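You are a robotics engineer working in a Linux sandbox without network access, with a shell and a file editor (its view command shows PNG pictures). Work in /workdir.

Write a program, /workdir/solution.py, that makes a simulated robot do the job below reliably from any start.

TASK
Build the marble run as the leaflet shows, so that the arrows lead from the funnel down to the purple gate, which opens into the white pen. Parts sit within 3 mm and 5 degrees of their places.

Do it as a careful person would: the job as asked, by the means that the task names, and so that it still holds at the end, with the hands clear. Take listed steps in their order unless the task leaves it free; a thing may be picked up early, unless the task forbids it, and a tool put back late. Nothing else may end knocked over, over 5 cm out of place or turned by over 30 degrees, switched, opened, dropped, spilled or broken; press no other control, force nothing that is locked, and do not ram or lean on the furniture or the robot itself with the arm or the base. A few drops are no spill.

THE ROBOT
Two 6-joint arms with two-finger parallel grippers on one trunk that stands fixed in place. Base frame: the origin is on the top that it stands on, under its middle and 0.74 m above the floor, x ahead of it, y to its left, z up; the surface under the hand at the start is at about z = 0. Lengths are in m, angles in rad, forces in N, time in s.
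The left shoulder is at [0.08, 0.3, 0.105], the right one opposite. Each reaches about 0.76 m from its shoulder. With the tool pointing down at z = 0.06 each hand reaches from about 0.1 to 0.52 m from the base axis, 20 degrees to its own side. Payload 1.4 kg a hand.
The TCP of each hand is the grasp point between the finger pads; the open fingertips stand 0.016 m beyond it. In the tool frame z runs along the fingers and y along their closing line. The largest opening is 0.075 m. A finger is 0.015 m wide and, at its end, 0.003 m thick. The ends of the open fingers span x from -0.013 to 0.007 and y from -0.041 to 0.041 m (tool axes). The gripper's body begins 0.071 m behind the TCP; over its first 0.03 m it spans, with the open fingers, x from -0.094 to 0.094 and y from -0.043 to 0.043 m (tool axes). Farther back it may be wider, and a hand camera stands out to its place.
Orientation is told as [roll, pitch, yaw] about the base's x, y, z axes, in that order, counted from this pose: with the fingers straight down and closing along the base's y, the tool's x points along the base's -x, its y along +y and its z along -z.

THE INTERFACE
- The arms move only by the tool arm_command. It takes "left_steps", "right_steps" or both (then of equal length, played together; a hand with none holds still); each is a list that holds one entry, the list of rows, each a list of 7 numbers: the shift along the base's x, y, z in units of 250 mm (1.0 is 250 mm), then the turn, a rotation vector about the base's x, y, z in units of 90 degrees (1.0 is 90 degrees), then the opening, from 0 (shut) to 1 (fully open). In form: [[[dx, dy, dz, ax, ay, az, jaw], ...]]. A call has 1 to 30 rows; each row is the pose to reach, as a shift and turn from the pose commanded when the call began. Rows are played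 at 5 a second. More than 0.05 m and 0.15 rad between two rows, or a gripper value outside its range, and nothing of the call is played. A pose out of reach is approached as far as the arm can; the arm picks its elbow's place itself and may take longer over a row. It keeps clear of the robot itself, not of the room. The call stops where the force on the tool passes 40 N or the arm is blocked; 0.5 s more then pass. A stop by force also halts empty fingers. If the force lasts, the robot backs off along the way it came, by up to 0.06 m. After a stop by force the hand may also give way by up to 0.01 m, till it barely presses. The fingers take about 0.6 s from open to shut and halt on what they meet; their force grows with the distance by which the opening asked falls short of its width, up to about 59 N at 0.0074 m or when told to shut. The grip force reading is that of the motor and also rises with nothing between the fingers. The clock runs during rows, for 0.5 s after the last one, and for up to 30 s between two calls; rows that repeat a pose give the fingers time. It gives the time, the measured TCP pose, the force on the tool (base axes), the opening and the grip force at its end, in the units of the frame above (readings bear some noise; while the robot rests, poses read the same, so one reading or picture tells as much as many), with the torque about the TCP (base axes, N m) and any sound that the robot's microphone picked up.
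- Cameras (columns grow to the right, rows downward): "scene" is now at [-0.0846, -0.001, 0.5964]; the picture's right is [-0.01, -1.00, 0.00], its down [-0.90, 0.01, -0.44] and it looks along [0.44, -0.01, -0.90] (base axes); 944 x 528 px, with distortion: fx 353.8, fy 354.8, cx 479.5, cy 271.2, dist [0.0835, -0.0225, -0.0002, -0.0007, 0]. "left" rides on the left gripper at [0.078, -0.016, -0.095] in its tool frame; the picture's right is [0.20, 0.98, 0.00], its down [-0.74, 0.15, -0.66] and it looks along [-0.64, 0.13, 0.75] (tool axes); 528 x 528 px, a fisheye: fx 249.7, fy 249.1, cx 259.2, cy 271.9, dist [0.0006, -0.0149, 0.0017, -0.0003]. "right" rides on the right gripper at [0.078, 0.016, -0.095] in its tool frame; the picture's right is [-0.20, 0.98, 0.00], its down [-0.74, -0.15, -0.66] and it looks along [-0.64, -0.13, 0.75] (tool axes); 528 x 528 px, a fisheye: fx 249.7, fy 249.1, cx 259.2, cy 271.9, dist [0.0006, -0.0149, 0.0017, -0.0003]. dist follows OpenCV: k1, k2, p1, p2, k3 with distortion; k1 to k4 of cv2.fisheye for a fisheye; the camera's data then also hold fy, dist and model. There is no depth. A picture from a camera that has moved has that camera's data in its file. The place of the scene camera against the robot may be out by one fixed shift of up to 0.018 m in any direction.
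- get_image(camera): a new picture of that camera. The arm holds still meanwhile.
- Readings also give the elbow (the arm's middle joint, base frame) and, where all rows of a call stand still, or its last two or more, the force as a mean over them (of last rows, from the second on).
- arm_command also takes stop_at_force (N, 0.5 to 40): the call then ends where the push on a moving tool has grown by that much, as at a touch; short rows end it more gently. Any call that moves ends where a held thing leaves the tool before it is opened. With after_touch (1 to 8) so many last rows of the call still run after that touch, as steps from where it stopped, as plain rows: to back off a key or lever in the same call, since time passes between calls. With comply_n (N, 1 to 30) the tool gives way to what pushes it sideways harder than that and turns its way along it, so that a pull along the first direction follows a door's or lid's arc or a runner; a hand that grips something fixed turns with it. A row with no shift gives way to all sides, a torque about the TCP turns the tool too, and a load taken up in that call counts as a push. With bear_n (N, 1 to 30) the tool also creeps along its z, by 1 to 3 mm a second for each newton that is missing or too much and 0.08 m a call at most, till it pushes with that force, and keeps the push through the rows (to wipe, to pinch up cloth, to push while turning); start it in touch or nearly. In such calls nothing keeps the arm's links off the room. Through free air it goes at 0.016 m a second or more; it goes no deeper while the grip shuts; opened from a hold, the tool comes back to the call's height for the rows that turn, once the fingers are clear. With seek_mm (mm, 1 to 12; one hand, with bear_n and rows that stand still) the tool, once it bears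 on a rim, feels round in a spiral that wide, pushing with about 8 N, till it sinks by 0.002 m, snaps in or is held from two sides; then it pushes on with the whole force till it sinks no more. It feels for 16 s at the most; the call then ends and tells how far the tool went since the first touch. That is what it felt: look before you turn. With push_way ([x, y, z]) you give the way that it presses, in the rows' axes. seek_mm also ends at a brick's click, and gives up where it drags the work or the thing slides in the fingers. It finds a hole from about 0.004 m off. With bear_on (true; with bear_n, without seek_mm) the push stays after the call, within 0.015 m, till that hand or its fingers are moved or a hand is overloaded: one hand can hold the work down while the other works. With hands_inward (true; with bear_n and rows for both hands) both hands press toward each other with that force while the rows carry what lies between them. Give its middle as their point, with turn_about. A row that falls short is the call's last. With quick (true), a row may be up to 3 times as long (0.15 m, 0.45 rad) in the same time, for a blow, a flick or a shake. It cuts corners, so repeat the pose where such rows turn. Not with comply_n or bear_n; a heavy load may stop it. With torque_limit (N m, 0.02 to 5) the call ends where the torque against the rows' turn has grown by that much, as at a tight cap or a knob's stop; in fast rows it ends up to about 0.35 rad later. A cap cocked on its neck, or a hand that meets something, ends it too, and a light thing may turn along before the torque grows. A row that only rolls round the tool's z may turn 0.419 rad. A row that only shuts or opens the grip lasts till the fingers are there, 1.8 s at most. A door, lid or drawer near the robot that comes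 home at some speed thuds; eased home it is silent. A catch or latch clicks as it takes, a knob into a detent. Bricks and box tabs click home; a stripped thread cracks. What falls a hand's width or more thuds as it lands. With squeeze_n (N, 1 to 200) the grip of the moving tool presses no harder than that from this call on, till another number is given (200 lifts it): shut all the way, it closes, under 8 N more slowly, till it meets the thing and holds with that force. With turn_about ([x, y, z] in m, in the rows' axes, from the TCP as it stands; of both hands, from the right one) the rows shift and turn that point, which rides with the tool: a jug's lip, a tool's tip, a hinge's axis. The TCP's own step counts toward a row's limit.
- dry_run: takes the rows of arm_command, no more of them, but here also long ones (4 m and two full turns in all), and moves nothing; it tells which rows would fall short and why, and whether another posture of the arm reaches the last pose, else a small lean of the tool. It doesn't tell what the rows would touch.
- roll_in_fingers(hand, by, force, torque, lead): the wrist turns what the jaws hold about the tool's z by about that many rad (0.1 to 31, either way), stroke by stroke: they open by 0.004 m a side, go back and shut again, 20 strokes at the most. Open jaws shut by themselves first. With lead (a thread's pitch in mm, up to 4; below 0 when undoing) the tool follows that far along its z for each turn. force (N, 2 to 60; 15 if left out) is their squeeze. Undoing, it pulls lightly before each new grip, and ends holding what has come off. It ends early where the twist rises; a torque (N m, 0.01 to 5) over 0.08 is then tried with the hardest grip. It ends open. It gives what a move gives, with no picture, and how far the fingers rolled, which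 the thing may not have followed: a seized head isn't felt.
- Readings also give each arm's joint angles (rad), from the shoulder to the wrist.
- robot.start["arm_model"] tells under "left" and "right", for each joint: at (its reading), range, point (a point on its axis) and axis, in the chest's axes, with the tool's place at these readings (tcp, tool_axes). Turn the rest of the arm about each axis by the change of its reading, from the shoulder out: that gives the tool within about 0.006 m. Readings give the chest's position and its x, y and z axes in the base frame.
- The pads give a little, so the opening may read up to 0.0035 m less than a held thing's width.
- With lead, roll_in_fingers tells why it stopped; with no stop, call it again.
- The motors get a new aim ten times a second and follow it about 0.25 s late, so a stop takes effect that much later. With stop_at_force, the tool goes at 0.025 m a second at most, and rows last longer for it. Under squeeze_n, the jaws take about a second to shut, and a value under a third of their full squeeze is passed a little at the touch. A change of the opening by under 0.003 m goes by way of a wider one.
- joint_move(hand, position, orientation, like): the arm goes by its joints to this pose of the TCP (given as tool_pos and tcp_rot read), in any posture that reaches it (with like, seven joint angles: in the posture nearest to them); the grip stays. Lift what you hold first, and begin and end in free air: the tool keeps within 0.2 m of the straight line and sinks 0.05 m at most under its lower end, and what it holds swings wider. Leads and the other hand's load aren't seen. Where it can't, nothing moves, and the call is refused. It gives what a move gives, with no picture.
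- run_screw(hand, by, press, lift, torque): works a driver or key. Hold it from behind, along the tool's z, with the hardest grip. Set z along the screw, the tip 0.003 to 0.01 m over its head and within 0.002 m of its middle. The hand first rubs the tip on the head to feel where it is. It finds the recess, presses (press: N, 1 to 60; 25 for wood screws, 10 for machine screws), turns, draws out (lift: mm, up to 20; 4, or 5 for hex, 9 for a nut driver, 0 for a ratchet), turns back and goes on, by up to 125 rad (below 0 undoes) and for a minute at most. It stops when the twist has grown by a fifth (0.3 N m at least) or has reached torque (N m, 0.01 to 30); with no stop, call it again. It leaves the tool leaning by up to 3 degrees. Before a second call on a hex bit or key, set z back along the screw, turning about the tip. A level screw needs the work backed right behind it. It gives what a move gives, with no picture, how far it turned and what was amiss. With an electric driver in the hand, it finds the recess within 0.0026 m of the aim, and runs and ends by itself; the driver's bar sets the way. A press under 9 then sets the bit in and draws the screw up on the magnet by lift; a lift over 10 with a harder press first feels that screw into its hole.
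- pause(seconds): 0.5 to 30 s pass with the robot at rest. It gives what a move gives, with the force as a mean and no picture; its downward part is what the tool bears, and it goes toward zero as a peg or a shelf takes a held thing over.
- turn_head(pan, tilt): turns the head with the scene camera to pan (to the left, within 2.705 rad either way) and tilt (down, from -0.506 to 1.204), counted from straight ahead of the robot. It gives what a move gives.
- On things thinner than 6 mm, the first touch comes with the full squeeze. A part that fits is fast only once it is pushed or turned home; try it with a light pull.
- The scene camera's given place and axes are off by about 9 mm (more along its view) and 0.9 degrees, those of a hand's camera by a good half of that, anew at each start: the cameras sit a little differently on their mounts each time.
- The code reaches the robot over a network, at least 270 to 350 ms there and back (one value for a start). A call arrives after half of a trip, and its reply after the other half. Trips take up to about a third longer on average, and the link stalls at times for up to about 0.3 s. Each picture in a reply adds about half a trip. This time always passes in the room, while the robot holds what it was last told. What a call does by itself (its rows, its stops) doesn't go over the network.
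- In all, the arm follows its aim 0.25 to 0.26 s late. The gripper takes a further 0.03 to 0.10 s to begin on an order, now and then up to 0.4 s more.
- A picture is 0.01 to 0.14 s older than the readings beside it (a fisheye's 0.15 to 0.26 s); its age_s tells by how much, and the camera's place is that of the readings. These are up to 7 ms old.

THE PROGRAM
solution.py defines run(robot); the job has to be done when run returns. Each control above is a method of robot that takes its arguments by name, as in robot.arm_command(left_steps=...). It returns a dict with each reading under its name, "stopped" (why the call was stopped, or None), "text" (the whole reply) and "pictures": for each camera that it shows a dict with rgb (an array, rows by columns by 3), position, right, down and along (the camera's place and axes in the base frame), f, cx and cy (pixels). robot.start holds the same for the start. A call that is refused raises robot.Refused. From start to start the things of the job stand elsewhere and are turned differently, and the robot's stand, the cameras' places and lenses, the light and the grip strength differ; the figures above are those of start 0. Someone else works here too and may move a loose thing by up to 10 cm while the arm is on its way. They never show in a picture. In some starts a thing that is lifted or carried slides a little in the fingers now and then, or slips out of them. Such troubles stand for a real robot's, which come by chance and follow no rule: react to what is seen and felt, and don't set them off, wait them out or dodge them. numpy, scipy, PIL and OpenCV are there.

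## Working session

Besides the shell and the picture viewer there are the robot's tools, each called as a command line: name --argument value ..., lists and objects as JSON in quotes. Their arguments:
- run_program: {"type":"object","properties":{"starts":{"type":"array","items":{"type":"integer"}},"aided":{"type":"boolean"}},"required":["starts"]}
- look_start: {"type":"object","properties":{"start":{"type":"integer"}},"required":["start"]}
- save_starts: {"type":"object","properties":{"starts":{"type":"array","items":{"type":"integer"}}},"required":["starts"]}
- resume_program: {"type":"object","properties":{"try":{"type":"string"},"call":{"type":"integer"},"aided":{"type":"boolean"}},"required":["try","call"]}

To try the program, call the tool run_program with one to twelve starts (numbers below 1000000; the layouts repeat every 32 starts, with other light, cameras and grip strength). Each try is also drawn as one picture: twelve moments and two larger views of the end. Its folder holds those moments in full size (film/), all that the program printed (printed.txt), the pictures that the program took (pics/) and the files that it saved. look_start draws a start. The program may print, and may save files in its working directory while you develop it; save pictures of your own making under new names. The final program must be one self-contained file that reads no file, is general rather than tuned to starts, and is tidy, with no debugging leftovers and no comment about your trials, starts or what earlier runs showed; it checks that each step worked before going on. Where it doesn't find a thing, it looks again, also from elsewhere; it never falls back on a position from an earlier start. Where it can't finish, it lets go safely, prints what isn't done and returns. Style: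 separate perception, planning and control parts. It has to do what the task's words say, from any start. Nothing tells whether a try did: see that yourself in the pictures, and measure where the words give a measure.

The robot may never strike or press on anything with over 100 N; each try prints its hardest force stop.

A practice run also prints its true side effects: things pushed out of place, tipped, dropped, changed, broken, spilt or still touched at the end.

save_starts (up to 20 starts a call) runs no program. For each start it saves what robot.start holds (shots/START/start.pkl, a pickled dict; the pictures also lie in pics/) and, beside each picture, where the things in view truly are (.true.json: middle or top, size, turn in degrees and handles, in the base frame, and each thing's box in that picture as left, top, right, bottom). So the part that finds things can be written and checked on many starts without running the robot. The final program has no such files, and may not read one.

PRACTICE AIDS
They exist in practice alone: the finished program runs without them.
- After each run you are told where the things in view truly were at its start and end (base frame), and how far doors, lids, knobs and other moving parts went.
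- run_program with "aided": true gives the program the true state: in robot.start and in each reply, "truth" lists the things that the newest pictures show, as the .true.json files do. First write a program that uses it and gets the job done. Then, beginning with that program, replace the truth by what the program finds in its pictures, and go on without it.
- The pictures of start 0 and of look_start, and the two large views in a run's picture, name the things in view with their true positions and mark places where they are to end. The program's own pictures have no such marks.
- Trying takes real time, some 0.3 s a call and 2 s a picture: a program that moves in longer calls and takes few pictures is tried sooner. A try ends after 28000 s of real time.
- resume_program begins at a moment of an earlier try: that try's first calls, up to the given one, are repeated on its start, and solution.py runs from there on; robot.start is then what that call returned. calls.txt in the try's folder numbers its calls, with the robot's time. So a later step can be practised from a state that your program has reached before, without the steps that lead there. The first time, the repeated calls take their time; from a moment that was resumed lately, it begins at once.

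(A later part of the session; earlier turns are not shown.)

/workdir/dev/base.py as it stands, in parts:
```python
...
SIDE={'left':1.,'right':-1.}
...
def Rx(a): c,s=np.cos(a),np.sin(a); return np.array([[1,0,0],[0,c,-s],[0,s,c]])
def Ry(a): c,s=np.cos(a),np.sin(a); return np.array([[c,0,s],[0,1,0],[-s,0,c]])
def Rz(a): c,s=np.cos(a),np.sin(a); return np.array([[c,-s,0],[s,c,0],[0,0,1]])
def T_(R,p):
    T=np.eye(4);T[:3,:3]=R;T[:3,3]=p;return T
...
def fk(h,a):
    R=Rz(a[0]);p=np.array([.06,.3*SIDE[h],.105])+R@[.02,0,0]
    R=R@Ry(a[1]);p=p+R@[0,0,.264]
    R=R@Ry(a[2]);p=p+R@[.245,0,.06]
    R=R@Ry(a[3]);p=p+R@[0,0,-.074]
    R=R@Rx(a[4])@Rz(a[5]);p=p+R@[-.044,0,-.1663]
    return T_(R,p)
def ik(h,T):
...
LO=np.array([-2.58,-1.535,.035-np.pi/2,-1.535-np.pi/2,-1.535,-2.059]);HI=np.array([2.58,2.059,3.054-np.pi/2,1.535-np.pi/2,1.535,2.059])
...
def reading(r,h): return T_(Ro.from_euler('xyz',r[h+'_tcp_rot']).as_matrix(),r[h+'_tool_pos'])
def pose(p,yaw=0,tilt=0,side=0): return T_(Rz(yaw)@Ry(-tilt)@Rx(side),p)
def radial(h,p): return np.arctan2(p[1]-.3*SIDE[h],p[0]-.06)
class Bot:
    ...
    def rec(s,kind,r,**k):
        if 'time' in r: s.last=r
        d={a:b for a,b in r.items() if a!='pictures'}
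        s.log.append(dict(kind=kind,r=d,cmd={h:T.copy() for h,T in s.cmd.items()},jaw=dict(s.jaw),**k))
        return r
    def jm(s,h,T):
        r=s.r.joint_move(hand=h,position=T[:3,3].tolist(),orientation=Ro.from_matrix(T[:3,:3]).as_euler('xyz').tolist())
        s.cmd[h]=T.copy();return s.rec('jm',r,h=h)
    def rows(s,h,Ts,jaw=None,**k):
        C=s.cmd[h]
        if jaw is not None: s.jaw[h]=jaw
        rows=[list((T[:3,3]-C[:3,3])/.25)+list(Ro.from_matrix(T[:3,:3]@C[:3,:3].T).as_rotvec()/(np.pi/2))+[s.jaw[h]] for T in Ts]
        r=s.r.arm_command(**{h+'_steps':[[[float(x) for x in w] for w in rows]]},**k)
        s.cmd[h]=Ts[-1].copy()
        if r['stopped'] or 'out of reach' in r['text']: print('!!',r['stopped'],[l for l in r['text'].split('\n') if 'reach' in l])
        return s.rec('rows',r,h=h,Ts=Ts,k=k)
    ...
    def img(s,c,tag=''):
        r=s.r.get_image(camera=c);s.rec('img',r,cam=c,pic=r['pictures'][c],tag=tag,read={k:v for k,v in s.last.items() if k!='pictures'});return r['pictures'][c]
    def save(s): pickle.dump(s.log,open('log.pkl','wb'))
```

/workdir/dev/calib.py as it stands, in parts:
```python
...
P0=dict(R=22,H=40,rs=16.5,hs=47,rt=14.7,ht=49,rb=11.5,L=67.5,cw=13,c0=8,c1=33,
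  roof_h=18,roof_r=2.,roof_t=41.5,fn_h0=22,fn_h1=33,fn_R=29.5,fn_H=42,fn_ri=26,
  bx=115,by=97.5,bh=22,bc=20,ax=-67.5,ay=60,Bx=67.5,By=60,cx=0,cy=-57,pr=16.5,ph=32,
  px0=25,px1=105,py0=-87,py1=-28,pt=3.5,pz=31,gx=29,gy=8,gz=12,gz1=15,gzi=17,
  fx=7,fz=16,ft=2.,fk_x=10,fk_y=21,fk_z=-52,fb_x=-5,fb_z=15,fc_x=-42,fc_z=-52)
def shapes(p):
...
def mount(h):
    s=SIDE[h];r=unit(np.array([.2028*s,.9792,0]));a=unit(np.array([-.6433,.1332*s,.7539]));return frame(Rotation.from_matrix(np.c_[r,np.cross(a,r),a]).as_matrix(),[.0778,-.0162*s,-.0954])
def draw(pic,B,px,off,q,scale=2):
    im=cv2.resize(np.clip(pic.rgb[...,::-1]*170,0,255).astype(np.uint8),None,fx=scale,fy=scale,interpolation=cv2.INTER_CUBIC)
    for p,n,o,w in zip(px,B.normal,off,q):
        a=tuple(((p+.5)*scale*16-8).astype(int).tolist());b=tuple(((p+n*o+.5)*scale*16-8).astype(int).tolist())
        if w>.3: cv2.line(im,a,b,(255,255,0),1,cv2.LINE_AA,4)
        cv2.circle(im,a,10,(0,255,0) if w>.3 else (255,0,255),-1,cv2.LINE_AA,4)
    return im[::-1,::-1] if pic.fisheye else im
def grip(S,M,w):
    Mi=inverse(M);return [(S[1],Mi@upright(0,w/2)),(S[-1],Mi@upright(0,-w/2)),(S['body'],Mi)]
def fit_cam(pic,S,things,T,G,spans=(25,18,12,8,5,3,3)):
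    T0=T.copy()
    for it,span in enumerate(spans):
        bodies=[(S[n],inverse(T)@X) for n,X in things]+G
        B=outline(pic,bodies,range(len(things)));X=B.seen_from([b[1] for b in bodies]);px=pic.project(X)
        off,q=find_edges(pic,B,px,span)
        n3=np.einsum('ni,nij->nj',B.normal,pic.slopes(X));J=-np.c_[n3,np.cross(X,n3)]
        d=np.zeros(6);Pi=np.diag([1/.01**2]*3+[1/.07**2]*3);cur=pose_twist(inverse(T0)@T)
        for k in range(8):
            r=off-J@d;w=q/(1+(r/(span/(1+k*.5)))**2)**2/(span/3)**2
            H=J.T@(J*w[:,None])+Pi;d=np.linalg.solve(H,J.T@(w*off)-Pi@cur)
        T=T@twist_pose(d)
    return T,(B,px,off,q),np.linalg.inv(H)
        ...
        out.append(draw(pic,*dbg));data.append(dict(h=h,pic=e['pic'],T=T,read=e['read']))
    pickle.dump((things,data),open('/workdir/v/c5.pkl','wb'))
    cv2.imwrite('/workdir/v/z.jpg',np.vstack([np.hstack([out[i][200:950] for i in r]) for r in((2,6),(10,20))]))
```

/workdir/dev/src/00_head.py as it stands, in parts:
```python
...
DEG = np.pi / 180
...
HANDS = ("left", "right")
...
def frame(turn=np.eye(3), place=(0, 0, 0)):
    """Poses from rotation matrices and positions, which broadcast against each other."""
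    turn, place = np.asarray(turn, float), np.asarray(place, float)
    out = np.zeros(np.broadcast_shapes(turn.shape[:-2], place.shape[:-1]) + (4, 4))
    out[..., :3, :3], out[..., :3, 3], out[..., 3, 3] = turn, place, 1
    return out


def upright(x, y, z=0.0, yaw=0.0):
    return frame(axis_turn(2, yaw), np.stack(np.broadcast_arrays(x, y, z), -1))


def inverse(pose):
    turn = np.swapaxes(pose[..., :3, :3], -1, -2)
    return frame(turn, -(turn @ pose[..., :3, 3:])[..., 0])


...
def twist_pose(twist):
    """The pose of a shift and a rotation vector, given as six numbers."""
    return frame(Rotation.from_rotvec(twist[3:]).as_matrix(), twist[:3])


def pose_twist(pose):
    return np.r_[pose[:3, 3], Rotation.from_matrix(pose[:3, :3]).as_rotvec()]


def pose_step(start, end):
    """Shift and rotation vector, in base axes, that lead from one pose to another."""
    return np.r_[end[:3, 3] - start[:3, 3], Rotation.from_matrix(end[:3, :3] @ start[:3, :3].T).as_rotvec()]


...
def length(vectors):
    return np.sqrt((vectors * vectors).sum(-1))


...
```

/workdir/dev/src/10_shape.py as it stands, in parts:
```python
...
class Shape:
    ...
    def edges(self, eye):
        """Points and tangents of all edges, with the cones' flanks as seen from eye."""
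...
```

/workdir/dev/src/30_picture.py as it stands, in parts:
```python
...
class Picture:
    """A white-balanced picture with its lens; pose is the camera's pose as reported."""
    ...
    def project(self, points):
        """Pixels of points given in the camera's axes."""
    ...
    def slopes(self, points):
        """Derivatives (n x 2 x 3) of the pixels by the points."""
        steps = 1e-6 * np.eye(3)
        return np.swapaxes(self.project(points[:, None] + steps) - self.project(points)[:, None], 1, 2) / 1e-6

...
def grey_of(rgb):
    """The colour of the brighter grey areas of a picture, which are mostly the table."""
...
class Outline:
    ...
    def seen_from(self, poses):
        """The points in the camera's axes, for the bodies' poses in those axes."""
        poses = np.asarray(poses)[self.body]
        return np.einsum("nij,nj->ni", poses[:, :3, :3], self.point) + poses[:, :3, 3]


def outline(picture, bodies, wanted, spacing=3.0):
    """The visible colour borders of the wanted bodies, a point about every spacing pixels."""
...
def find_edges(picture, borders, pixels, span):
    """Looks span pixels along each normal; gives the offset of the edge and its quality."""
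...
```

View /workdir/v/z.jpg

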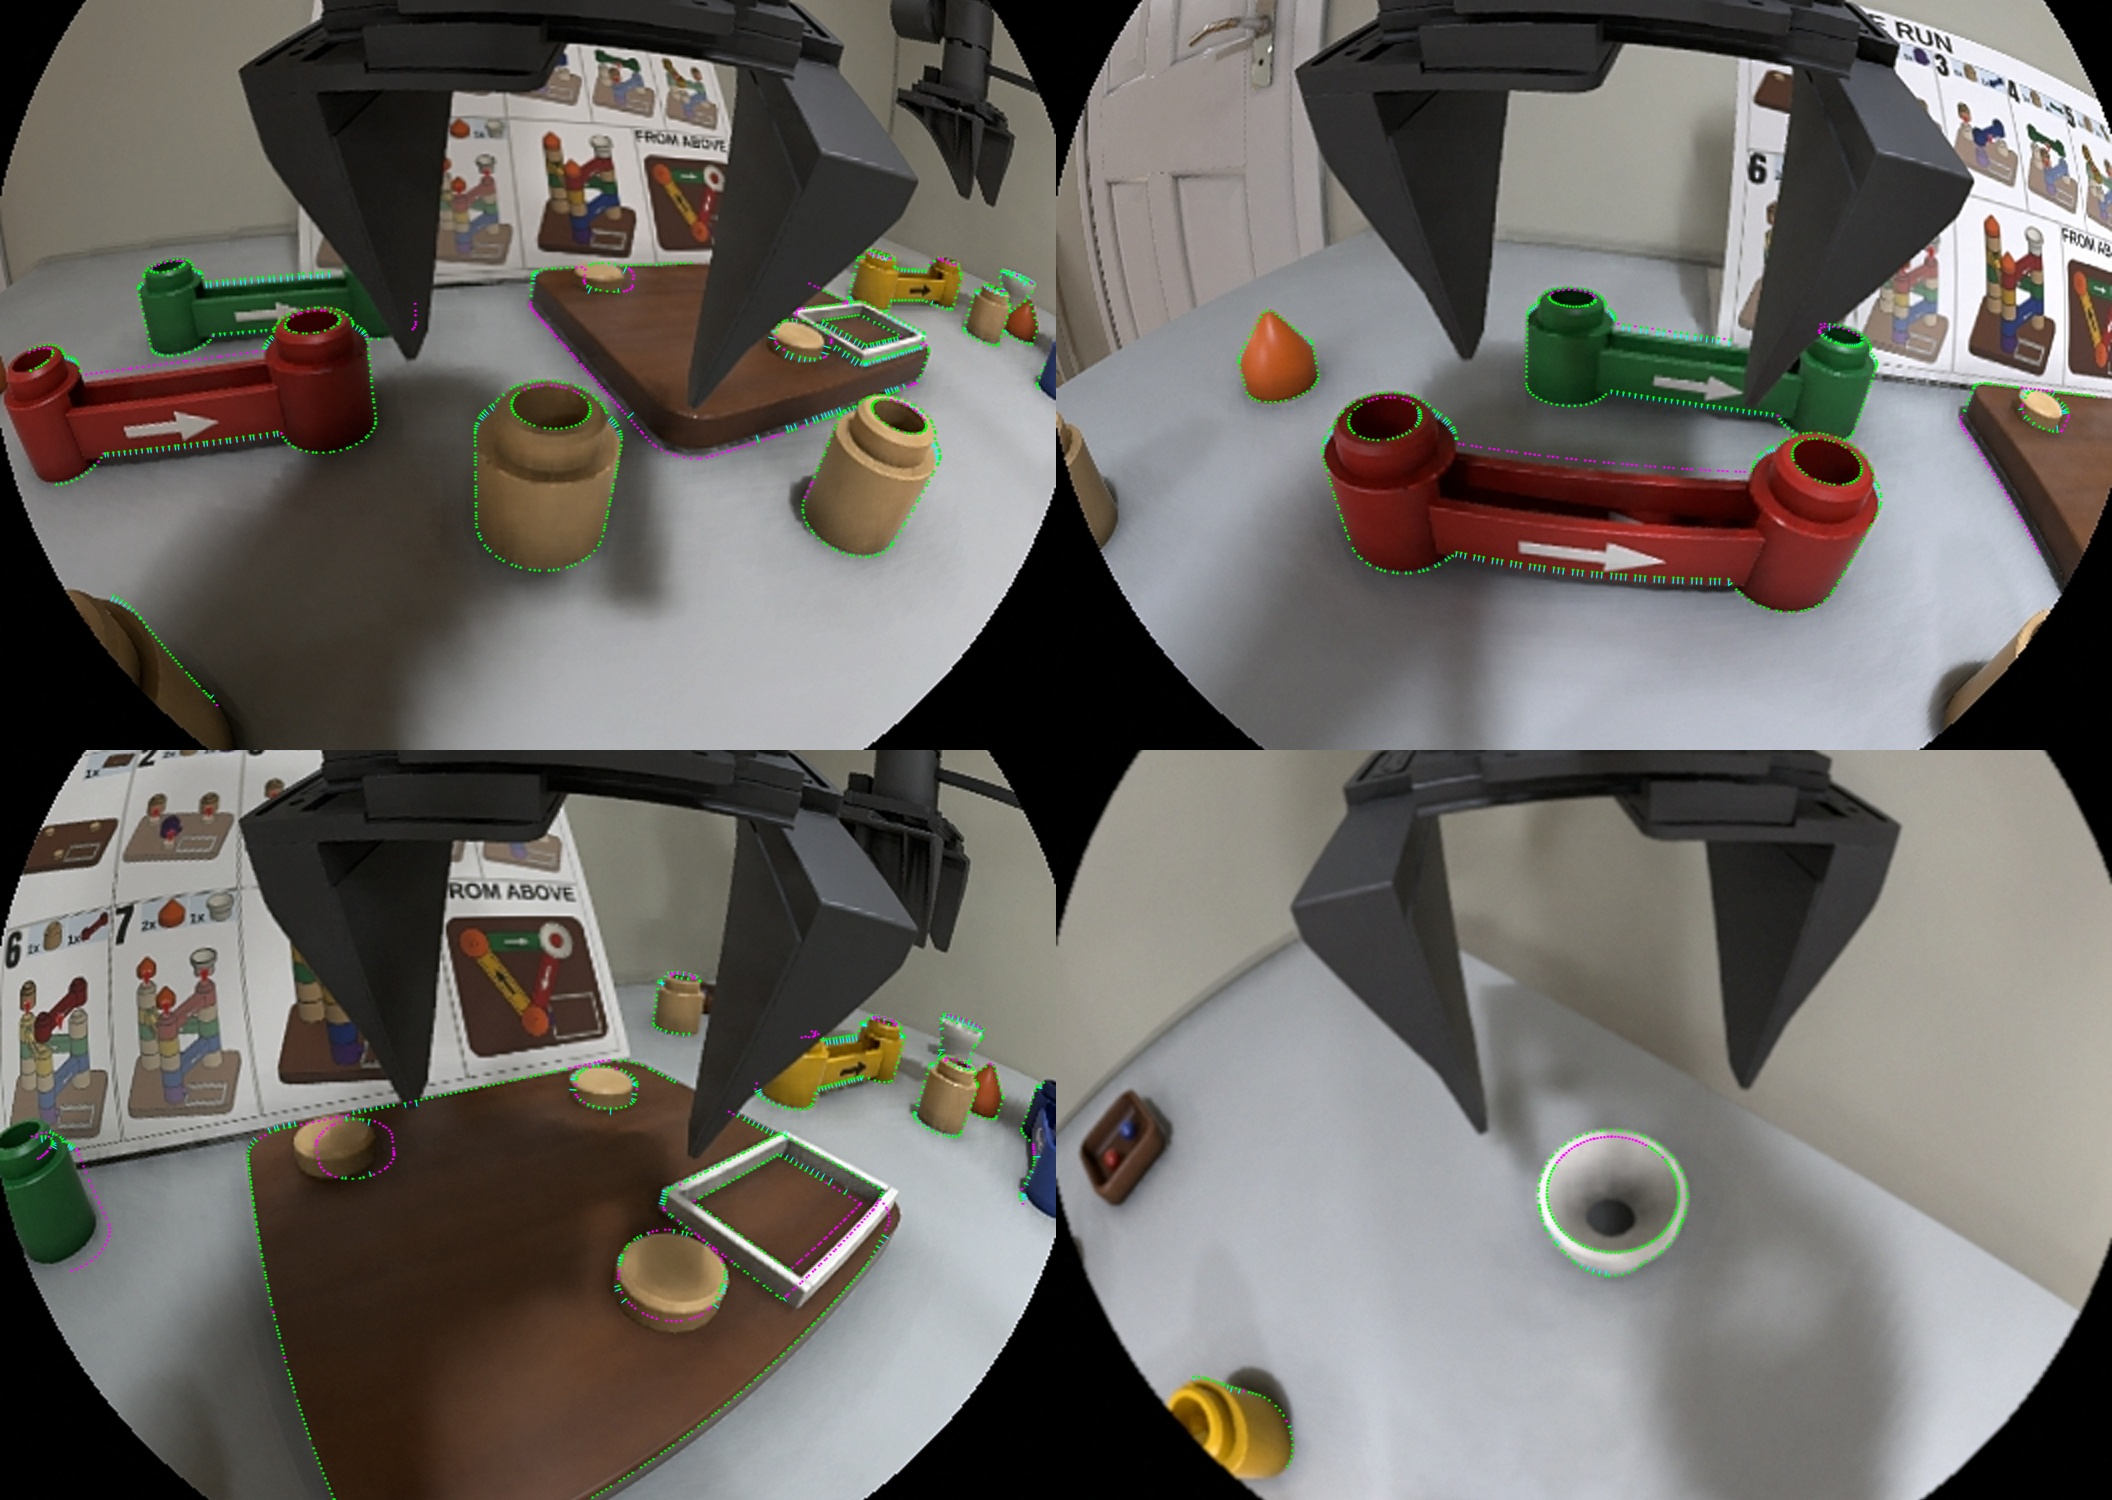

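```bash
cd /workdir/dev; cat > calib2.py <<'E'
from calib import *
from scipy.spatial import cKDTree
things,data=pickle.load(open('/workdir/v/c5.pkl','rb'))
P=dict(P0);P.update(H=38,c0=6,c1=30,ax=-75,Bx=60,cx=-7,bh=20)
try: P.update(json.load(open('P.json')))
except Exception: pass
keys=[k for k in P if k not in('fx','fz','ft','fk_x','fk_y','fk_z','fb_x','fb_z','fc_x','fc_z')]
fixed=dict(R=22,ht=49,L=67.5,bx=115,by=97.5)
pics=[Picture(d['pic'],grey_of(d['pic']['rgb'])) for d in data]
Ts=[d['T'] for d in data];X0=[X for n,X in things];Xs=[X.copy() for X in X0]
nk,nt,nc=len(keys),len(things),len(data);N=nk+3*nt+6*nc
for it,span in enumerate([8,6,4,3,3,3]):
    S=shapes(P);Sd=[shapes({**P,k:P[k]+.02}) for k in keys]
    H=np.zeros((N,N));g=np.zeros(N);out=[];res=[]
    for i,(d,pic) in enumerate(zip(data,pics)):
        T=Ts[i];bodies=[(S[n],inverse(T)@X) for (n,_),X in zip(things,Xs)]+grip(S,mount(d['h']),.075)
        B=outline(pic,bodies,range(nt));X=B.seen_from([b[1] for b in bodies]);px=pic.project(X);off,q=find_edges(pic,B,px,span)
        n3=np.einsum('ni,nij->nj',B.normal,pic.slopes(X));J=np.zeros((len(B),N));J[:,nk+3*nt+6*i:][:,:6]=-np.c_[n3,np.cross(X,n3)]
        for b in set(B.body):
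            m=np.flatnonzero(B.body==b);nl=n3[m]@bodies[b][1][:3,:3];p=B.point[m];name=things[b][0]
            J[m,nk+3*b:nk+3*b+3]=np.c_[nl[:,:2],np.cross(p,nl)[:,2]]
            eye=inverse(bodies[b][1])[:3,3];e0,_=S[name].edges(eye)
            for j in range(nk):
                e1,t1=Sd[j][name].edges(eye)
                if e1.shape==e0.shape and np.abs(e1-e0).max()<1e-9: continue
                dist,ix=cKDTree(e1).query(p);v=e1[ix]-p;v-=t1[ix]*(v*t1[ix]).sum(1)[:,None];v[length(v)>1e-4]=0
                J[m,j]=(v*nl).sum(1)/.02
        w=q/(1+(off/(span/4))**2)**2
        H+=J.T@(J*w[:,None]);g+=J.T@(w*off);res+=list(off[q>.5]);out.append(draw(pic,B,px,off,q) if it==5 else None)
        s=slice(nk+3*nt+6*i,nk+3*nt+6*i+6);Pi=np.diag([1/.02**2]*3+[1/.07**2]*3);H[s,s]+=Pi;g[s]-=Pi@pose_twist(inverse(pic.pose)@T)
    for j,k in enumerate(keys):
        H[j,j]+=.3
        if k in fixed: H[j,j]+=30;g[j]+=30*(fixed[k]-P[k])
    for b in range(nt):
        s=slice(nk+3*b,nk+3*b+3);Pi=np.diag([1/.0003**2]*2+[1/.005**2])*4;H[s,s]+=Pi;g[s]-=Pi@pose_twist(inverse(X0[b])@Xs[b])[[0,1,5]]
    dx=np.linalg.solve(H,g)
    for j,k in enumerate(keys): P[k]+=dx[j]
    for b in range(nt): v=dx[nk+3*b:][:3];Xs[b]=Xs[b]@upright(v[0],v[1],0,v[2])
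    for i in range(nc): Ts[i]=Ts[i]@twist_pose(dx[nk+3*nt+6*i:][:6])
    print(it,np.median(np.abs(res)))
sd=np.sqrt(np.diag(np.linalg.inv(H)))
print(' '.join(f'{k}={P[k]:.2f}({sd[j]:.2f})' for j,k in enumerate(keys)))
for b in range(nt): print(things[b][0],(pose_twist(inverse(X0[b])@Xs[b])[[0,1,5]]*[1e3,1e3,1/DEG]),end='; ')
json.dump(P,open('P.json','w'))
for d,T in zip(data,Ts): d['T']=T
pickle.dump((things,data),open('/workdir/v/c5.pkl','wb'))
cv2.imwrite('/workdir/v/z.jpg',np.vstack([np.hstack([out[i][400:900,200:900] for i in r]) for r in((2,6,10),(22,28,8),(7,18,24))]))
E
python3 calib2.py >/dev/null; python3 calib2.py
```

```text
0 0.2650223970413208
1 0.17327527701854706
2 0.16705556213855743
3 0.1593729704618454
4 0.15416595339775085
5 0.1536698341369629
R=21.73(0.02) H=36.82(0.09) rs=16.26(0.09) hs=46.18(0.15) rt=14.18(0.08) ht=48.38(0.06) rb=11.25(0.01) L=67.42(0.03) cw=13.81(0.06) c0=5.46(0.11) c1=27.96(0.10) roof_h=14.97(0.29) roof_r=4.37(0.49) roof_t=39.75(0.59) fn_h0=18.81(0.77) fn_h1=31.54(0.37) fn_R=29.42(0.10) fn_H=41.61(0.20) fn_ri=25.76(0.10) bx=114.01(0.08) by=96.08(0.08) bh=20.16(0.10) bc=19.10(0.34) ax=-77.25(0.14) ay=58.43(0.17) Bx=57.84(0.16) By=58.03(0.16) cx=-10.09(0.15) cy=-58.84(0.13) pr=15.91(0.07) ph=31.60(0.16) px0=16.08(0.13) px1=101.34(0.14) py0=-90.25(0.11) py1=-27.21(0.13) pt=3.92(0.12) pz=29.47(0.14) gx=28.85(0.16) gy=8.60(0.30) gz=12.23(0.83) gz1=13.82(0.81) gzi=15.19(1.08)
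marble run board [ 0.16  0.13 -0.33]; purple gate [-0.1   0.33  0.01]; blue chute [ 0.01  0.15 -0.03]; green chute [-0.26 -0.24 -0.1 ]; yellow chute [-0.07 -0.34  0.13]; red chute [-0.26 -0.13 -0.44]; tower tube [-0.6  -0.03 -0.  ]; tower tube [ 0.26  0.06 -0.  ]; tower tube [ 0.   -0.15  0.  ]; tower tube [0.07 0.09 0.  ]; tower tube [0.27 0.16 0.  ]; tower tube [ 0.07 -0.43 -0.  ]; marble funnel [ 0.01 -0.06  0.  ]; tower roof [ 0.07  0.06 -0.  ]; tower roof [ 0.09  0.24 -0.  ]; 
```

View /workdir/v/z.jpg

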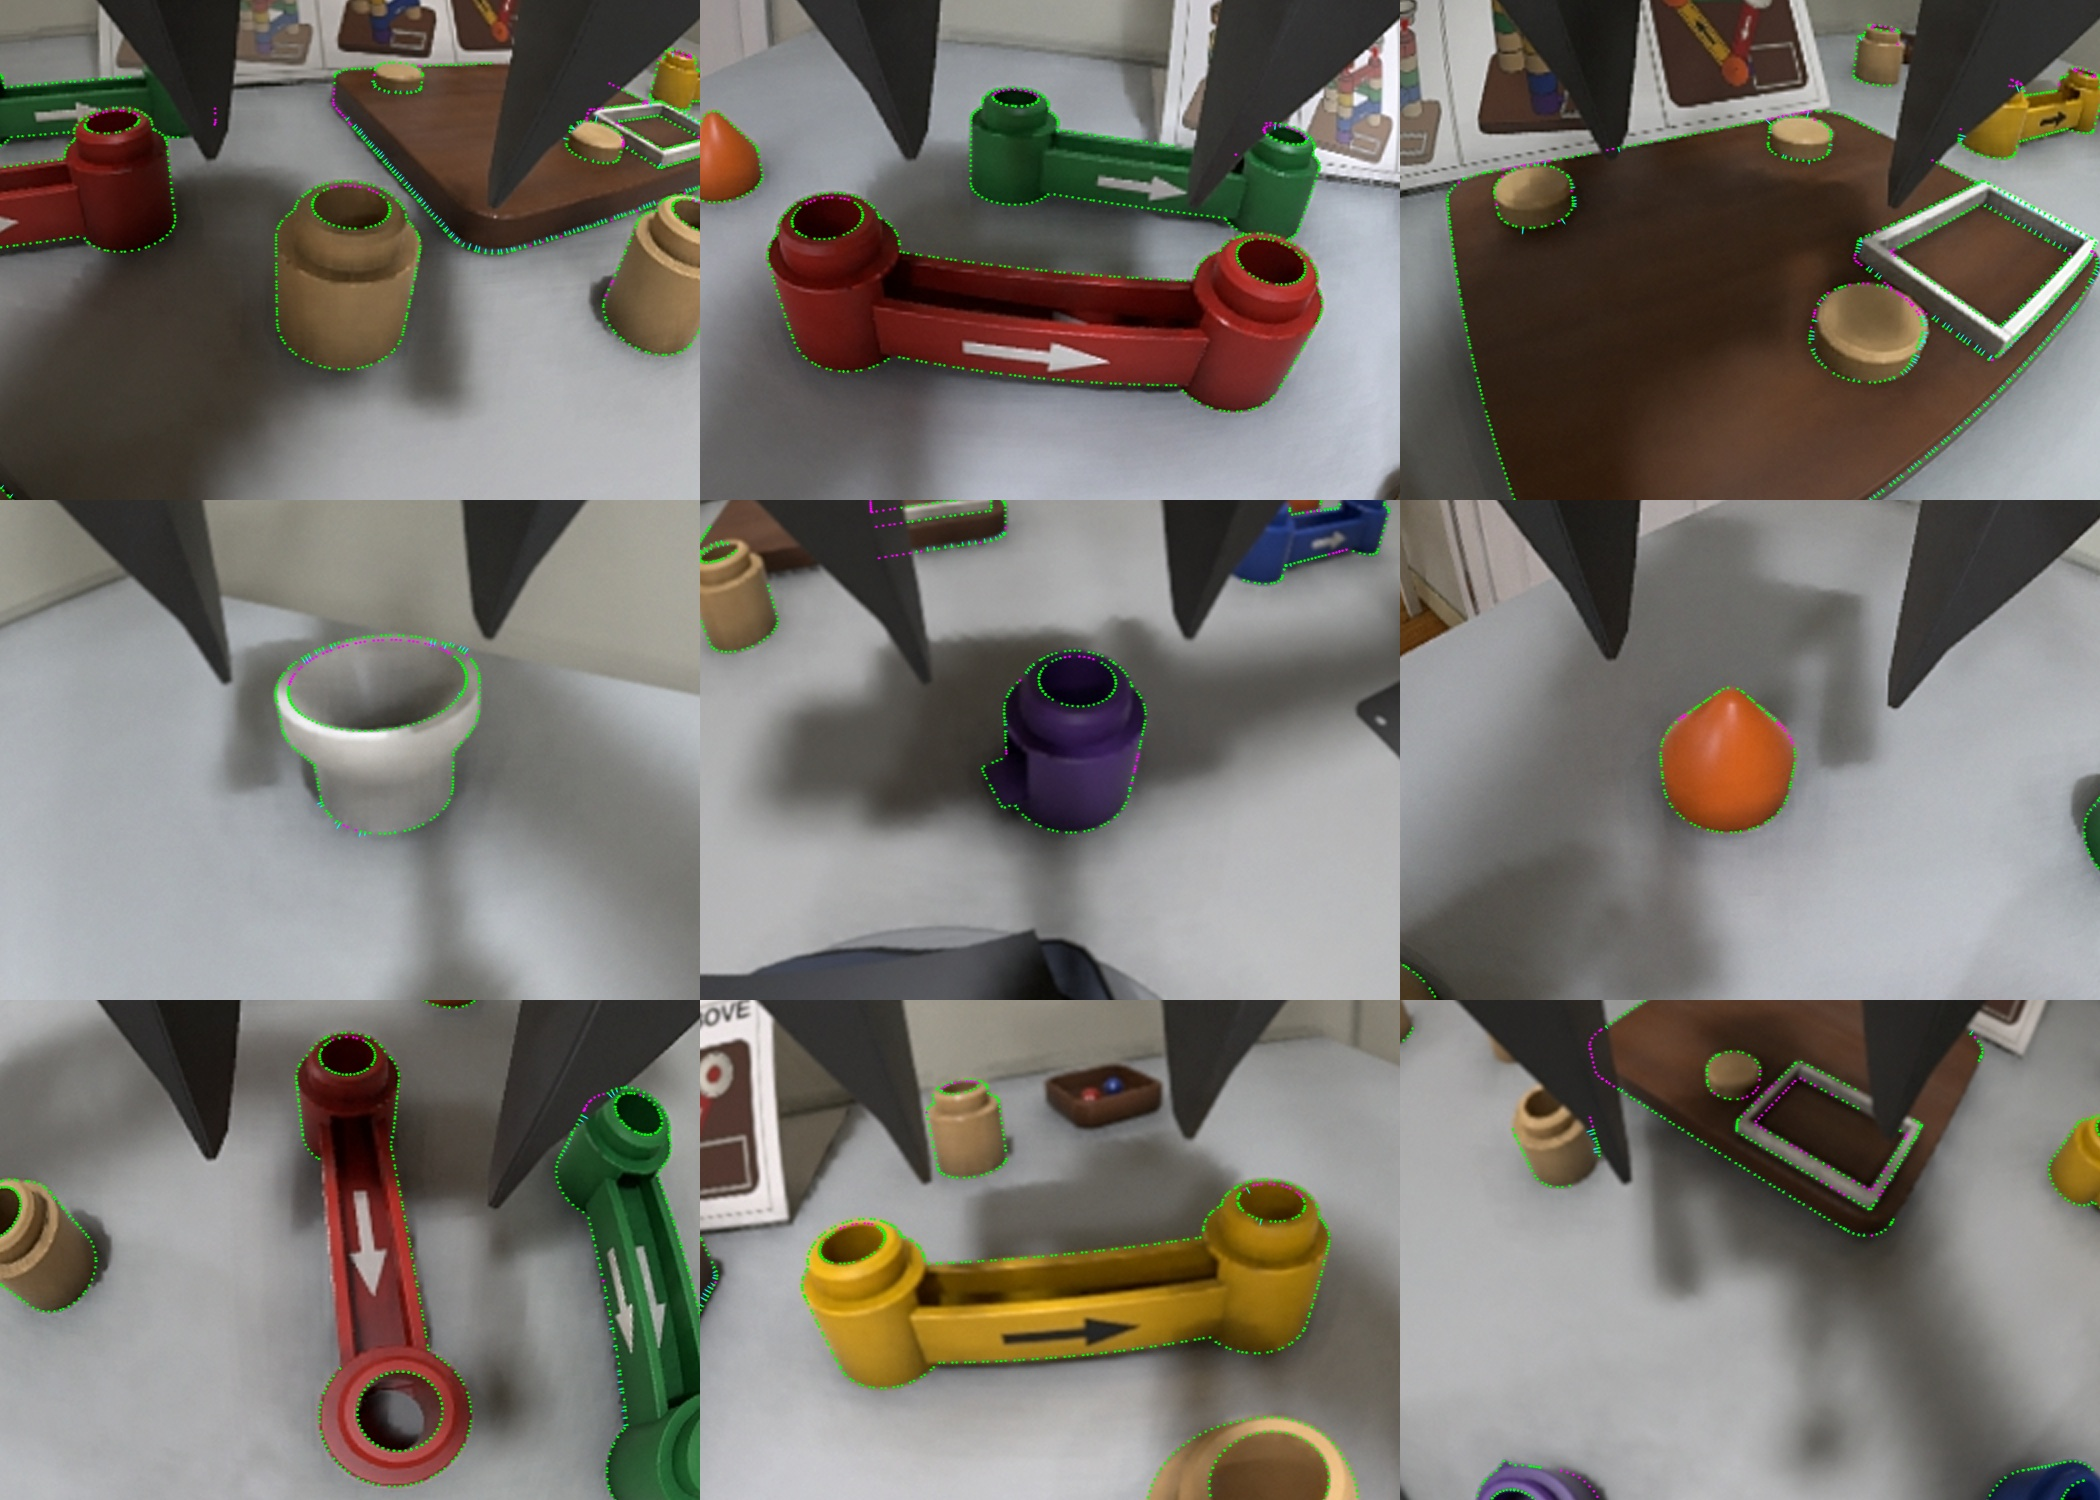

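```bash
cd /workdir/dev; cat > an2.py <<'E'
from calib import *
import base as b0
from scipy.optimize import least_squares
things,data=pickle.load(open('/workdir/v/c5.pkl','rb'))
FL=frame(np.diag([-1.,1,-1]))
def torque(h,a):
    # gravity lever of a unit mass near the hand, plus the links
    out=np.zeros(6)
    def pts(a):
        R=b0.Rz(a[0])@b0.Ry(a[1]);e=R@[0,0,.264];R=R@b0.Ry(a[2]);w=e+R@[.245,0,.06];R=R@b0.Ry(a[3]);k=w+R@[0,0,-.074];R=R@b0.Rx(a[4])@b0.Rz(a[5]);g=k+R@[0,0,-.07]
        return 1.4*e[2]/2+1.0*(e[2]+w[2])/2+.45*(w[2]+k[2])/2+.9*g[2]
    for i in range(6): d=np.zeros(6);d[i]=1e-5;out[i]=-9.81*(pts(a+d)-pts(a))/1e-5
    return out
for h in HANDS:
    D=[d for i,d in enumerate(data) if d['h']==h and i not in(8,20,21,22,31,29)]
    Ms=[];As=[]
    for d in D:
        pic=Picture(d['pic'],(1,1,1));Tt=b0.reading(d['read'],h)@FL;Ms.append(pose_twist(inverse(mount(h))@inverse(Tt)@pic.pose))
        As.append(b0.ik(h,pic.pose@inverse(mount(h))@FL))
    print(h,'mount',np.mean(Ms,0)*1e3,np.std(Ms,0)*1e3)
    tq=np.array([torque(h,a) for a in As])
    for model in('off','off+sag'):
        def res(x,raw=False):
            r=[]
            for d,a,t in zip(D,As,tq):
                T=b0.fk(h,a+x[:6]+(x[12:18]*t if 'sag' in model else 0))@FL@twist_pose(x[6:12])@mount(h)
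                r.append(pose_step(T@inverse(mount(h)),d['T']@inverse(mount(h)))/[.001,.001,.001,.005,.005,.005])
            return np.array(r) if raw else np.r_[np.ravel(r),x[:6]/.04,x[6:9]/.004,x[9:12]/.008,x[12:]/.02]
        x=least_squares(res,np.zeros(18)).x;r=res(x,True)*[1,1,1,.005/DEG,.005/DEG,.005/DEG]
        print(model,'off deg',x[:6]/DEG,'mount',x[6:9]*1e3,x[9:12]/DEG,'sag mrad/Nm',x[12:]*1e3,'\n rms',np.sqrt((r**2).mean(0)))
    prev=None
    for d,a,t in zip(D,As,tq):
        at=b0.ik(h,d['T']@inverse(mount(h))@inverse(twist_pose(x[6:12]))@FL)
        print(np.round((at-a)/DEG,1),'tq',np.round(t,1),'a',np.round(a,1))
E
python3 an2.py
```

```text
left mount [ 0.22 -0.3  -0.01  0.62 -1.44  0.01] [0.3  0.24 0.22 0.9  1.62 1.35]
off off deg [ 0.27  1.38 -0.97  0.99 -0.56 -5.  ] mount [-0.71  4.45 -2.06] [-0.45 -0.14  0.15] sag mrad/Nm [0. 0. 0. 0. 0. 0.] 
 rms [1.31 2.08 1.48 0.34 0.21 0.15]
off+sag off deg [ 0.19  1.95 -2.22  1.07 -0.63 -4.93] mount [ 0.16  5.08 -1.23] [-0.51 -0.09  0.15] sag mrad/Nm [  0.    -1.09   3.02   6.88 -32.24   0.  ] 
 rms [1.16 1.86 1.02 0.31 0.19 0.18]
[ 0.5  1.6 -1.3  1.  -0.6 -5. ] tq [-0.   5.1  4.7  0.1  0.  -0. ] a [-0.4  0.1  0.2 -0.3 -0.  -0. ]
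[ 0.2  1.7 -1.6  1.2 -0.6 -5. ] tq [-0.   5.9  4.5  0.   0.  -0. ] a [-0.4  0.2  0.2 -0.4 -0.  -0. ]
[ 0.7  1.7 -0.6  0.3 -0.8 -5.4] tq [-0.   2.6  5.2  0.7  0.  -0. ] a [-0.5 -0.3  0.7 -0.9 -0.   0. ]
[ 0.1  2.  -2.6  1.6 -0.6 -4.8] tq [-0.   8.1  4.1 -0.4  0.  -0. ] a [-0.4  0.5 -0.2 -0.1 -0.  -0. ]
[-0.2  1.7 -1.9  1.4 -0.9 -4.5] tq [-0.   7.   4.6 -0.  -0.  -0. ] a [ 0.1  0.3 -0.  -0.3  0.   0.1]
[-0.1  1.6 -2.   1.5 -0.9 -4.4] tq [-0.   7.3  4.6  0.  -0.  -0. ] a [ 0.1  0.4 -0.  -0.4  0.   0. ]
[-0.1  1.5 -1.   0.9 -0.8 -4.3] tq [-0.   4.2  5.2  0.7  0.  -0. ] a [ 0.1 -0.1  0.5 -0.9 -0.   0. ]
[-0.4  1.  -0.8  0.8 -0.5 -4.4] tq [-0.   6.   4.5  0.  -0.  -0. ] a [ 0.2  0.2  0.2 -0.4  0.   1.3]
[ 0.2  1.6 -1.5  1.3 -0.7 -4.8] tq [-0.   6.7  5.   0.4  0.  -0. ] a [-0.3  0.2 -0.1 -0.4 -0.   0. ]
[ 0.3  1.5 -1.5  1.6 -0.3 -5. ] tq [-0.   7.1  5.2  0.7  0.  -0. ] a [-0.7  0.2  0.2 -0.9 -0.   0. ]
[ 0.4  3.  -4.4  3.1 -0.4 -5.1] tq [-0.   9.2  4.6  0.6  0.  -0. ] a [-0.7  0.6 -0.9 -0.2 -0.  -0. ]
[ 0.3  2.7 -3.5  2.7 -0.5 -5.2] tq [-0.   8.5  4.5  0.8  0.  -0. ] a [-0.7  0.5 -0.9 -0.2 -0.   0. ]
[ 0.3  1.5 -1.3  1.2  0.  -5.4] tq [-0.   7.7  4.4  0.6 -0.2 -0. ] a [-0.9  0.4 -0.8 -0.1  0.4  0.7]
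[ 0.   1.5 -1.8  1.5 -0.2 -5.3] tq [-0.   8.6  5.1  0.7 -0.2 -0. ] a [-0.6  0.5 -0.4 -0.5  0.4  0.6]
[-0.1  1.2 -0.6  0.8 -0.6 -4.7] tq [-0.   3.8  5.1  0.7 -0.  -0. ] a [-0.2 -0.2  0.1 -0.5  0.   0. ]
right mount [ 0.94  0.44 -0.21  0.46 -1.15  0.92] [0.43 0.43 0.28 1.29 0.98 1.33]
off off deg [ 0.08 -0.18  0.53  0.12 -1.5  -3.16] mount [ 5.33  7.97 -2.79] [ 0.05 -0.86  0.05] sag mrad/Nm [0. 0. 0. 0. 0. 0.] 
 rms [0.97 0.78 1.91 0.62 0.29 0.15]
off+sag off deg [ 0.15  1.57  3.55 -0.03 -1.7  -3.25] mount [ 6.13  8.   -4.19] [-0.22 -0.91  0.05] sag mrad/Nm [ -0.    -3.72 -11.85   6.88  -7.83   0.  ] 
 rms [0.88 0.64 0.97 0.47 0.34 0.15]
[-0.1  0.2 -0.2  0.3 -1.1 -3.1] tq [-0.   8.6  4.6  0.  -0.  -0. ] a [ 0.1  0.5 -0.4 -0.2  0.  -0. ]
[-0.2  0.2 -0.2  0.4 -1.1 -3. ] tq [-0.   9.   4.6  0.  -0.  -0. ] a [ 0.1  0.6 -0.4 -0.2  0.  -0. ]
[-0.1  0.   0.2  0.2 -1.1 -2.9] tq [-0.   6.   5.2  0.7  0.  -0. ] a [ 0.1  0.1  0.3 -0.9 -0.  -0. ]
[-0.2 -0.2  0.4 -0.2 -1.2 -3. ] tq [-0.   7.7  4.6  0.  -0.  -0. ] a [ 0.2  0.4 -0.1 -0.3  0.   1.3]
[-0.2  0.1  0.   0.2 -0.9 -3. ] tq [-0.   5.9  4.7  0.1  0.  -0. ] a [-0.   0.2  0.  -0.3 -0.   0. ]
[ 0.4  0.3  0.4  0.  -2.2 -3.5] tq [-0.   6.9  4.6  0.  -0.  -0. ] a [ 0.9  0.3 -0.1 -0.2  0.  -0. ]
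[ 0.5  0.7  0.6  0.1 -2.3 -3.7] tq [-0.   5.2  4.6 -0.  -0.  -0. ] a [ 1.4  0.1  0.2 -0.3  0.   0. ]
[ 0.4  0.7  0.5  0.1 -2.3 -3.5] tq [-0.   5.1  4.5  0.  -0.  -0. ] a [ 1.4  0.1  0.3 -0.4  0.   0. ]
[ 0.5  0.6  0.5 -0.1 -2.3 -3.3] tq [-0.   4.5  4.5 -0.  -0.  -0. ] a [ 1.2 -0.   0.4 -0.4  0.  -1. ]
[ 0.2  0.7  0.6 -0.2 -1.9 -3.4] tq [-0.   4.2  4.5 -0.   0.1 -0. ] a [ 1.4 -0.   0.5 -0.4 -0.2 -1.4]
[ 0.6 -0.1  0.6 -0.  -2.  -3.5] tq [-0.   6.8  4.6  0.1  0.  -0. ] a [ 0.7  0.3 -0.2 -0.1 -0.   0.1]
```

```bash
cd /workdir; cat > solution.py <<'E'
import sys,time; sys.path.insert(0,'/workdir/dev')
from base import *
def run(robot):
    b=Bot(robot);t=time.time()
    try: go(b)
    finally: b.save()
    print(t%10000,time.time()%10000)
def at(h,x,y,z,tilt=0,roll=0,side=0):
    return pose([x,y,z],radial(h,[x,y]),tilt,side)@T_(Rz(roll),[0,0,0])
def go(b):
    rng=np.random.default_rng(1)
    for h in SIDE: b.jm(h,at(h,.2,.52*SIDE[h],.2,.4))
    bd=[t for t in b.last['truth'] if t['name']=='marble run board'][0]['centre']
    b.rec('head',b.r.turn_head(pan=0,tilt=1.0)); b.img('scene')
    b.rec('head',b.r.turn_head(pan=0.5,tilt=1.0)); b.img('scene')
    b.rec('head',b.r.turn_head(pan=-0.5,tilt=0.85)); b.img('scene')
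    for h in SIDE:
        n=0
        while n<11:
            x=rng.uniform(.22,.42);y=bd[1]+rng.uniform(-.05,.2)*SIDE[h]
            T=at(h,x,y,rng.uniform(.13,.25),rng.uniform(0,.6),rng.uniform(-1.3,1.3),rng.uniform(-.3,.3));a=ik(h,T)
            if a is None or not((a>LO+.1).all() and (a<HI-.1).all()) or a[2]<-1.0: continue
            n+=1;b.go(h,T);b.img(h)
            if n%4==1:
                for k in range(8):
                    a=ik(h,b.cmd[h])+rng.normal(size=6)*[.012,.012,.012,.012,.015,.02]
                    b.rows(h,[fk(h,a)]*(1+k%2))
                    if k<6:b.img(h)
                b.rec('pause',b.r.pause(seconds=2),h=h)
        b.go(h,at(h,.2,.52*SIDE[h],.2,.4))
E
```

```text
(no output)
```

run_program --starts '[5,14,30]' --aided true

```text
start 5: the program ran to its end; ended at 183 s after 144 calls; force stops 0; side effects: none; picture: runs/007_start5/film.png
truly, at the start (base frame, m): marble run board middle [0.213, -0.057, 0.016], turned -180.0 degrees; purple gate middle [0.434, -0.206, 0.025], turned 86.0 degrees; blue chute middle [0.326, -0.263, 0.025], turned 84.0 degrees; green chute middle [0.422, 0.132, 0.025], turned 89.0 degrees; yellow chute middle [0.422, -0.071, 0.025], turned -107.0 degrees; red chute middle [0.429, 0.281, 0.025], turned 167.0 degrees; tower tube middle [0.27, 0.218, 0.025], turned 17.0 degrees; tower tube middle [0.095, 0.163, 0.025], turned 107.0 degrees; tower tube middle [0.343, 0.18, 0.025], turned 69.0 degrees; tower tube middle [0.262, 0.307, 0.025], turned 128.0 degrees; tower tube middle [0.22, -0.265, 0.025], turned 52.0 degrees; tower tube middle [0.219, -0.384, 0.025], turned -11.0 degrees; marble funnel middle [0.415, -0.48, 0.021], turned -118.0 degrees; tower roof middle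 [0.345, 0.492, 0.021], turned 137.0 degrees; tower roof middle [0.442, -0.332, 0.021], turned 97.0 degrees; marble middle [0.629, -0.38, 0.012], turned -90.0 degrees
truly, at the end (base frame, m): marble run board middle [0.213, -0.057, 0.016], turned -180.0 degrees; purple gate middle [0.434, -0.206, 0.025], turned 86.0 degrees; blue chute middle [0.326, -0.263, 0.025], turned 84.0 degrees; green chute middle [0.422, 0.132, 0.025], turned 89.0 degrees; yellow chute middle [0.422, -0.071, 0.025], turned -107.0 degrees; red chute middle [0.429, 0.281, 0.025], turned 167.0 degrees; tower tube middle [0.27, 0.218, 0.025], turned 17.0 degrees; tower tube middle [0.095, 0.163, 0.025], turned 107.0 degrees; tower tube middle [0.343, 0.18, 0.025], turned 69.0 degrees; tower tube middle [0.262, 0.307, 0.025], turned 128.0 degrees; tower tube middle [0.22, -0.265, 0.025], turned 52.0 degrees; tower tube middle [0.219, -0.384, 0.025], turned -11.0 degrees; marble funnel middle [0.415, -0.48, 0.021], turned -118.0 degrees; tower roof middle [0.345, 0.492, 0.021], turned 137.0 degrees; tower roof middle [0.442, -0.332, 0.021], turned 97.0 degrees
8469.060173273087 8725.150051116943

start 14: the program ran to its end; ended at 178 s after 144 calls; force stops 0; side effects: none; picture: runs/007_start14/film.png
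truly, at the start (base frame, m): marble run board middle [0.281, -0.035, 0.016], turned -177.0 degrees; purple gate middle [0.171, -0.294, 0.025], turned -123.0 degrees; blue chute middle [0.3, -0.516, 0.025], turned -105.0 degrees; green chute middle [0.504, 0.293, 0.025], turned 166.0 degrees; yellow chute middle [0.394, -0.224, 0.025], turned -176.0 degrees; red chute middle [0.287, 0.26, 0.025], turned 114.0 degrees; tower tube middle [0.466, -0.041, 0.025], turned -165.0 degrees; tower tube middle [0.151, 0.163, 0.025], turned -45.0 degrees; tower tube middle [0.454, 0.111, 0.025], turned 170.0 degrees; tower tube middle [0.489, 0.508, 0.025], turned -7.0 degrees; tower tube middle [0.316, -0.366, 0.025], turned -11.0 degrees; tower tube middle [0.466, -0.294, 0.025], turned 179.0 degrees; marble funnel middle [0.446, -0.476, 0.021], turned -115.0 degrees; tower roof middle [0.254, 0.437, 0.021], turned -13.0 degrees; tower roof middle [0.45, -0.36, 0.021], turned -77.0 degrees; marble middle [0.629, -0.38, 0.012], turned -90.0 degrees
truly, at the end (base frame, m): marble run board middle [0.281, -0.035, 0.016], turned -177.0 degrees; purple gate middle [0.171, -0.294, 0.025], turned -123.0 degrees; blue chute middle [0.3, -0.516, 0.025], turned -105.0 degrees; green chute middle [0.504, 0.293, 0.025], turned 166.0 degrees; yellow chute middle [0.394, -0.224, 0.025], turned -176.0 degrees; red chute middle [0.287, 0.26, 0.025], turned 114.0 degrees; tower tube middle [0.466, -0.041, 0.025], turned -165.0 degrees; tower tube middle [0.151, 0.163, 0.025], turned -45.0 degrees; tower tube middle [0.454, 0.111, 0.025], turned 170.0 degrees; tower tube middle [0.489, 0.508, 0.025], turned -7.0 degrees; tower tube middle [0.316, -0.366, 0.025], turned -11.0 degrees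; tower tube middle [0.466, -0.294, 0.025], turned 179.0 degrees; marble funnel middle [0.446, -0.476, 0.021], turned -115.0 degrees; tower roof middle [0.254, 0.437, 0.021], turned -13.0 degrees; tower roof middle [0.45, -0.36, 0.021], turned -77.0 degrees
8470.626757860184 8716.158720493317

start 30: the program ran to its end; ended at 181 s after 144 calls; force stops 0; side effects: none; picture: runs/007_start30/film.png
truly, at the start (base frame, m): marble run board middle [0.286, -0.033, 0.016], turned -93.0 degrees; purple gate middle [0.263, -0.25, 0.025], turned -175.0 degrees; blue chute middle [0.353, -0.281, 0.025], turned 94.0 degrees; green chute middle [0.436, 0.231, 0.025], turned -87.0 degrees; yellow chute middle [0.52, -0.287, 0.025], turned -68.0 degrees; red chute middle [0.366, 0.232, 0.025], turned 93.0 degrees; tower tube middle [0.148, 0.211, 0.025], turned 157.0 degrees; tower tube middle [0.237, 0.17, 0.025], turned -98.0 degrees; tower tube middle [0.273, 0.326, 0.025], turned -3.0 degrees; tower tube middle [0.523, 0.348, 0.025], turned 170.0 degrees; tower tube middle [0.149, -0.222, 0.025], turned -105.0 degrees; tower tube middle [0.354, -0.475, 0.025], turned -179.0 degrees; marble funnel middle [0.26, -0.342, 0.021], turned -143.0 degrees; tower roof middle [0.312, 0.421, 0.021], turned -37.0 degrees; tower roof middle [0.459, -0.428, 0.021], turned -8.0 degrees; marble middle [0.629, -0.38, 0.012], turned -90.0 degrees
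truly, at the end (base frame, m): marble run board middle [0.286, -0.033, 0.016], turned -93.0 degrees; purple gate middle [0.263, -0.25, 0.025], turned -175.0 degrees; blue chute middle [0.353, -0.281, 0.025], turned 94.0 degrees; green chute middle [0.436, 0.231, 0.025], turned -87.0 degrees; yellow chute middle [0.52, -0.287, 0.025], turned -68.0 degrees; red chute middle [0.366, 0.232, 0.025], turned 93.0 degrees; tower tube middle [0.148, 0.211, 0.025], turned 157.0 degrees; tower tube middle [0.237, 0.17, 0.025], turned -98.0 degrees; tower tube middle [0.273, 0.326, 0.025], turned -3.0 degrees; tower tube middle [0.523, 0.348, 0.025], turned 170.0 degrees; tower tube middle [0.149, -0.222, 0.025], turned -105.0 degrees; tower tube middle [0.354, -0.475, 0.025], turned -179.0 degrees; marble funnel middle [0.26, -0.342, 0.021], turned -143.0 degrees; tower roof middle [0.312, 0.421, 0.021], turned -37.0 degrees; tower roof middle [0.459, -0.428, 0.021], turned -8.0 degrees
8469.925025939941 8718.447773694992
```

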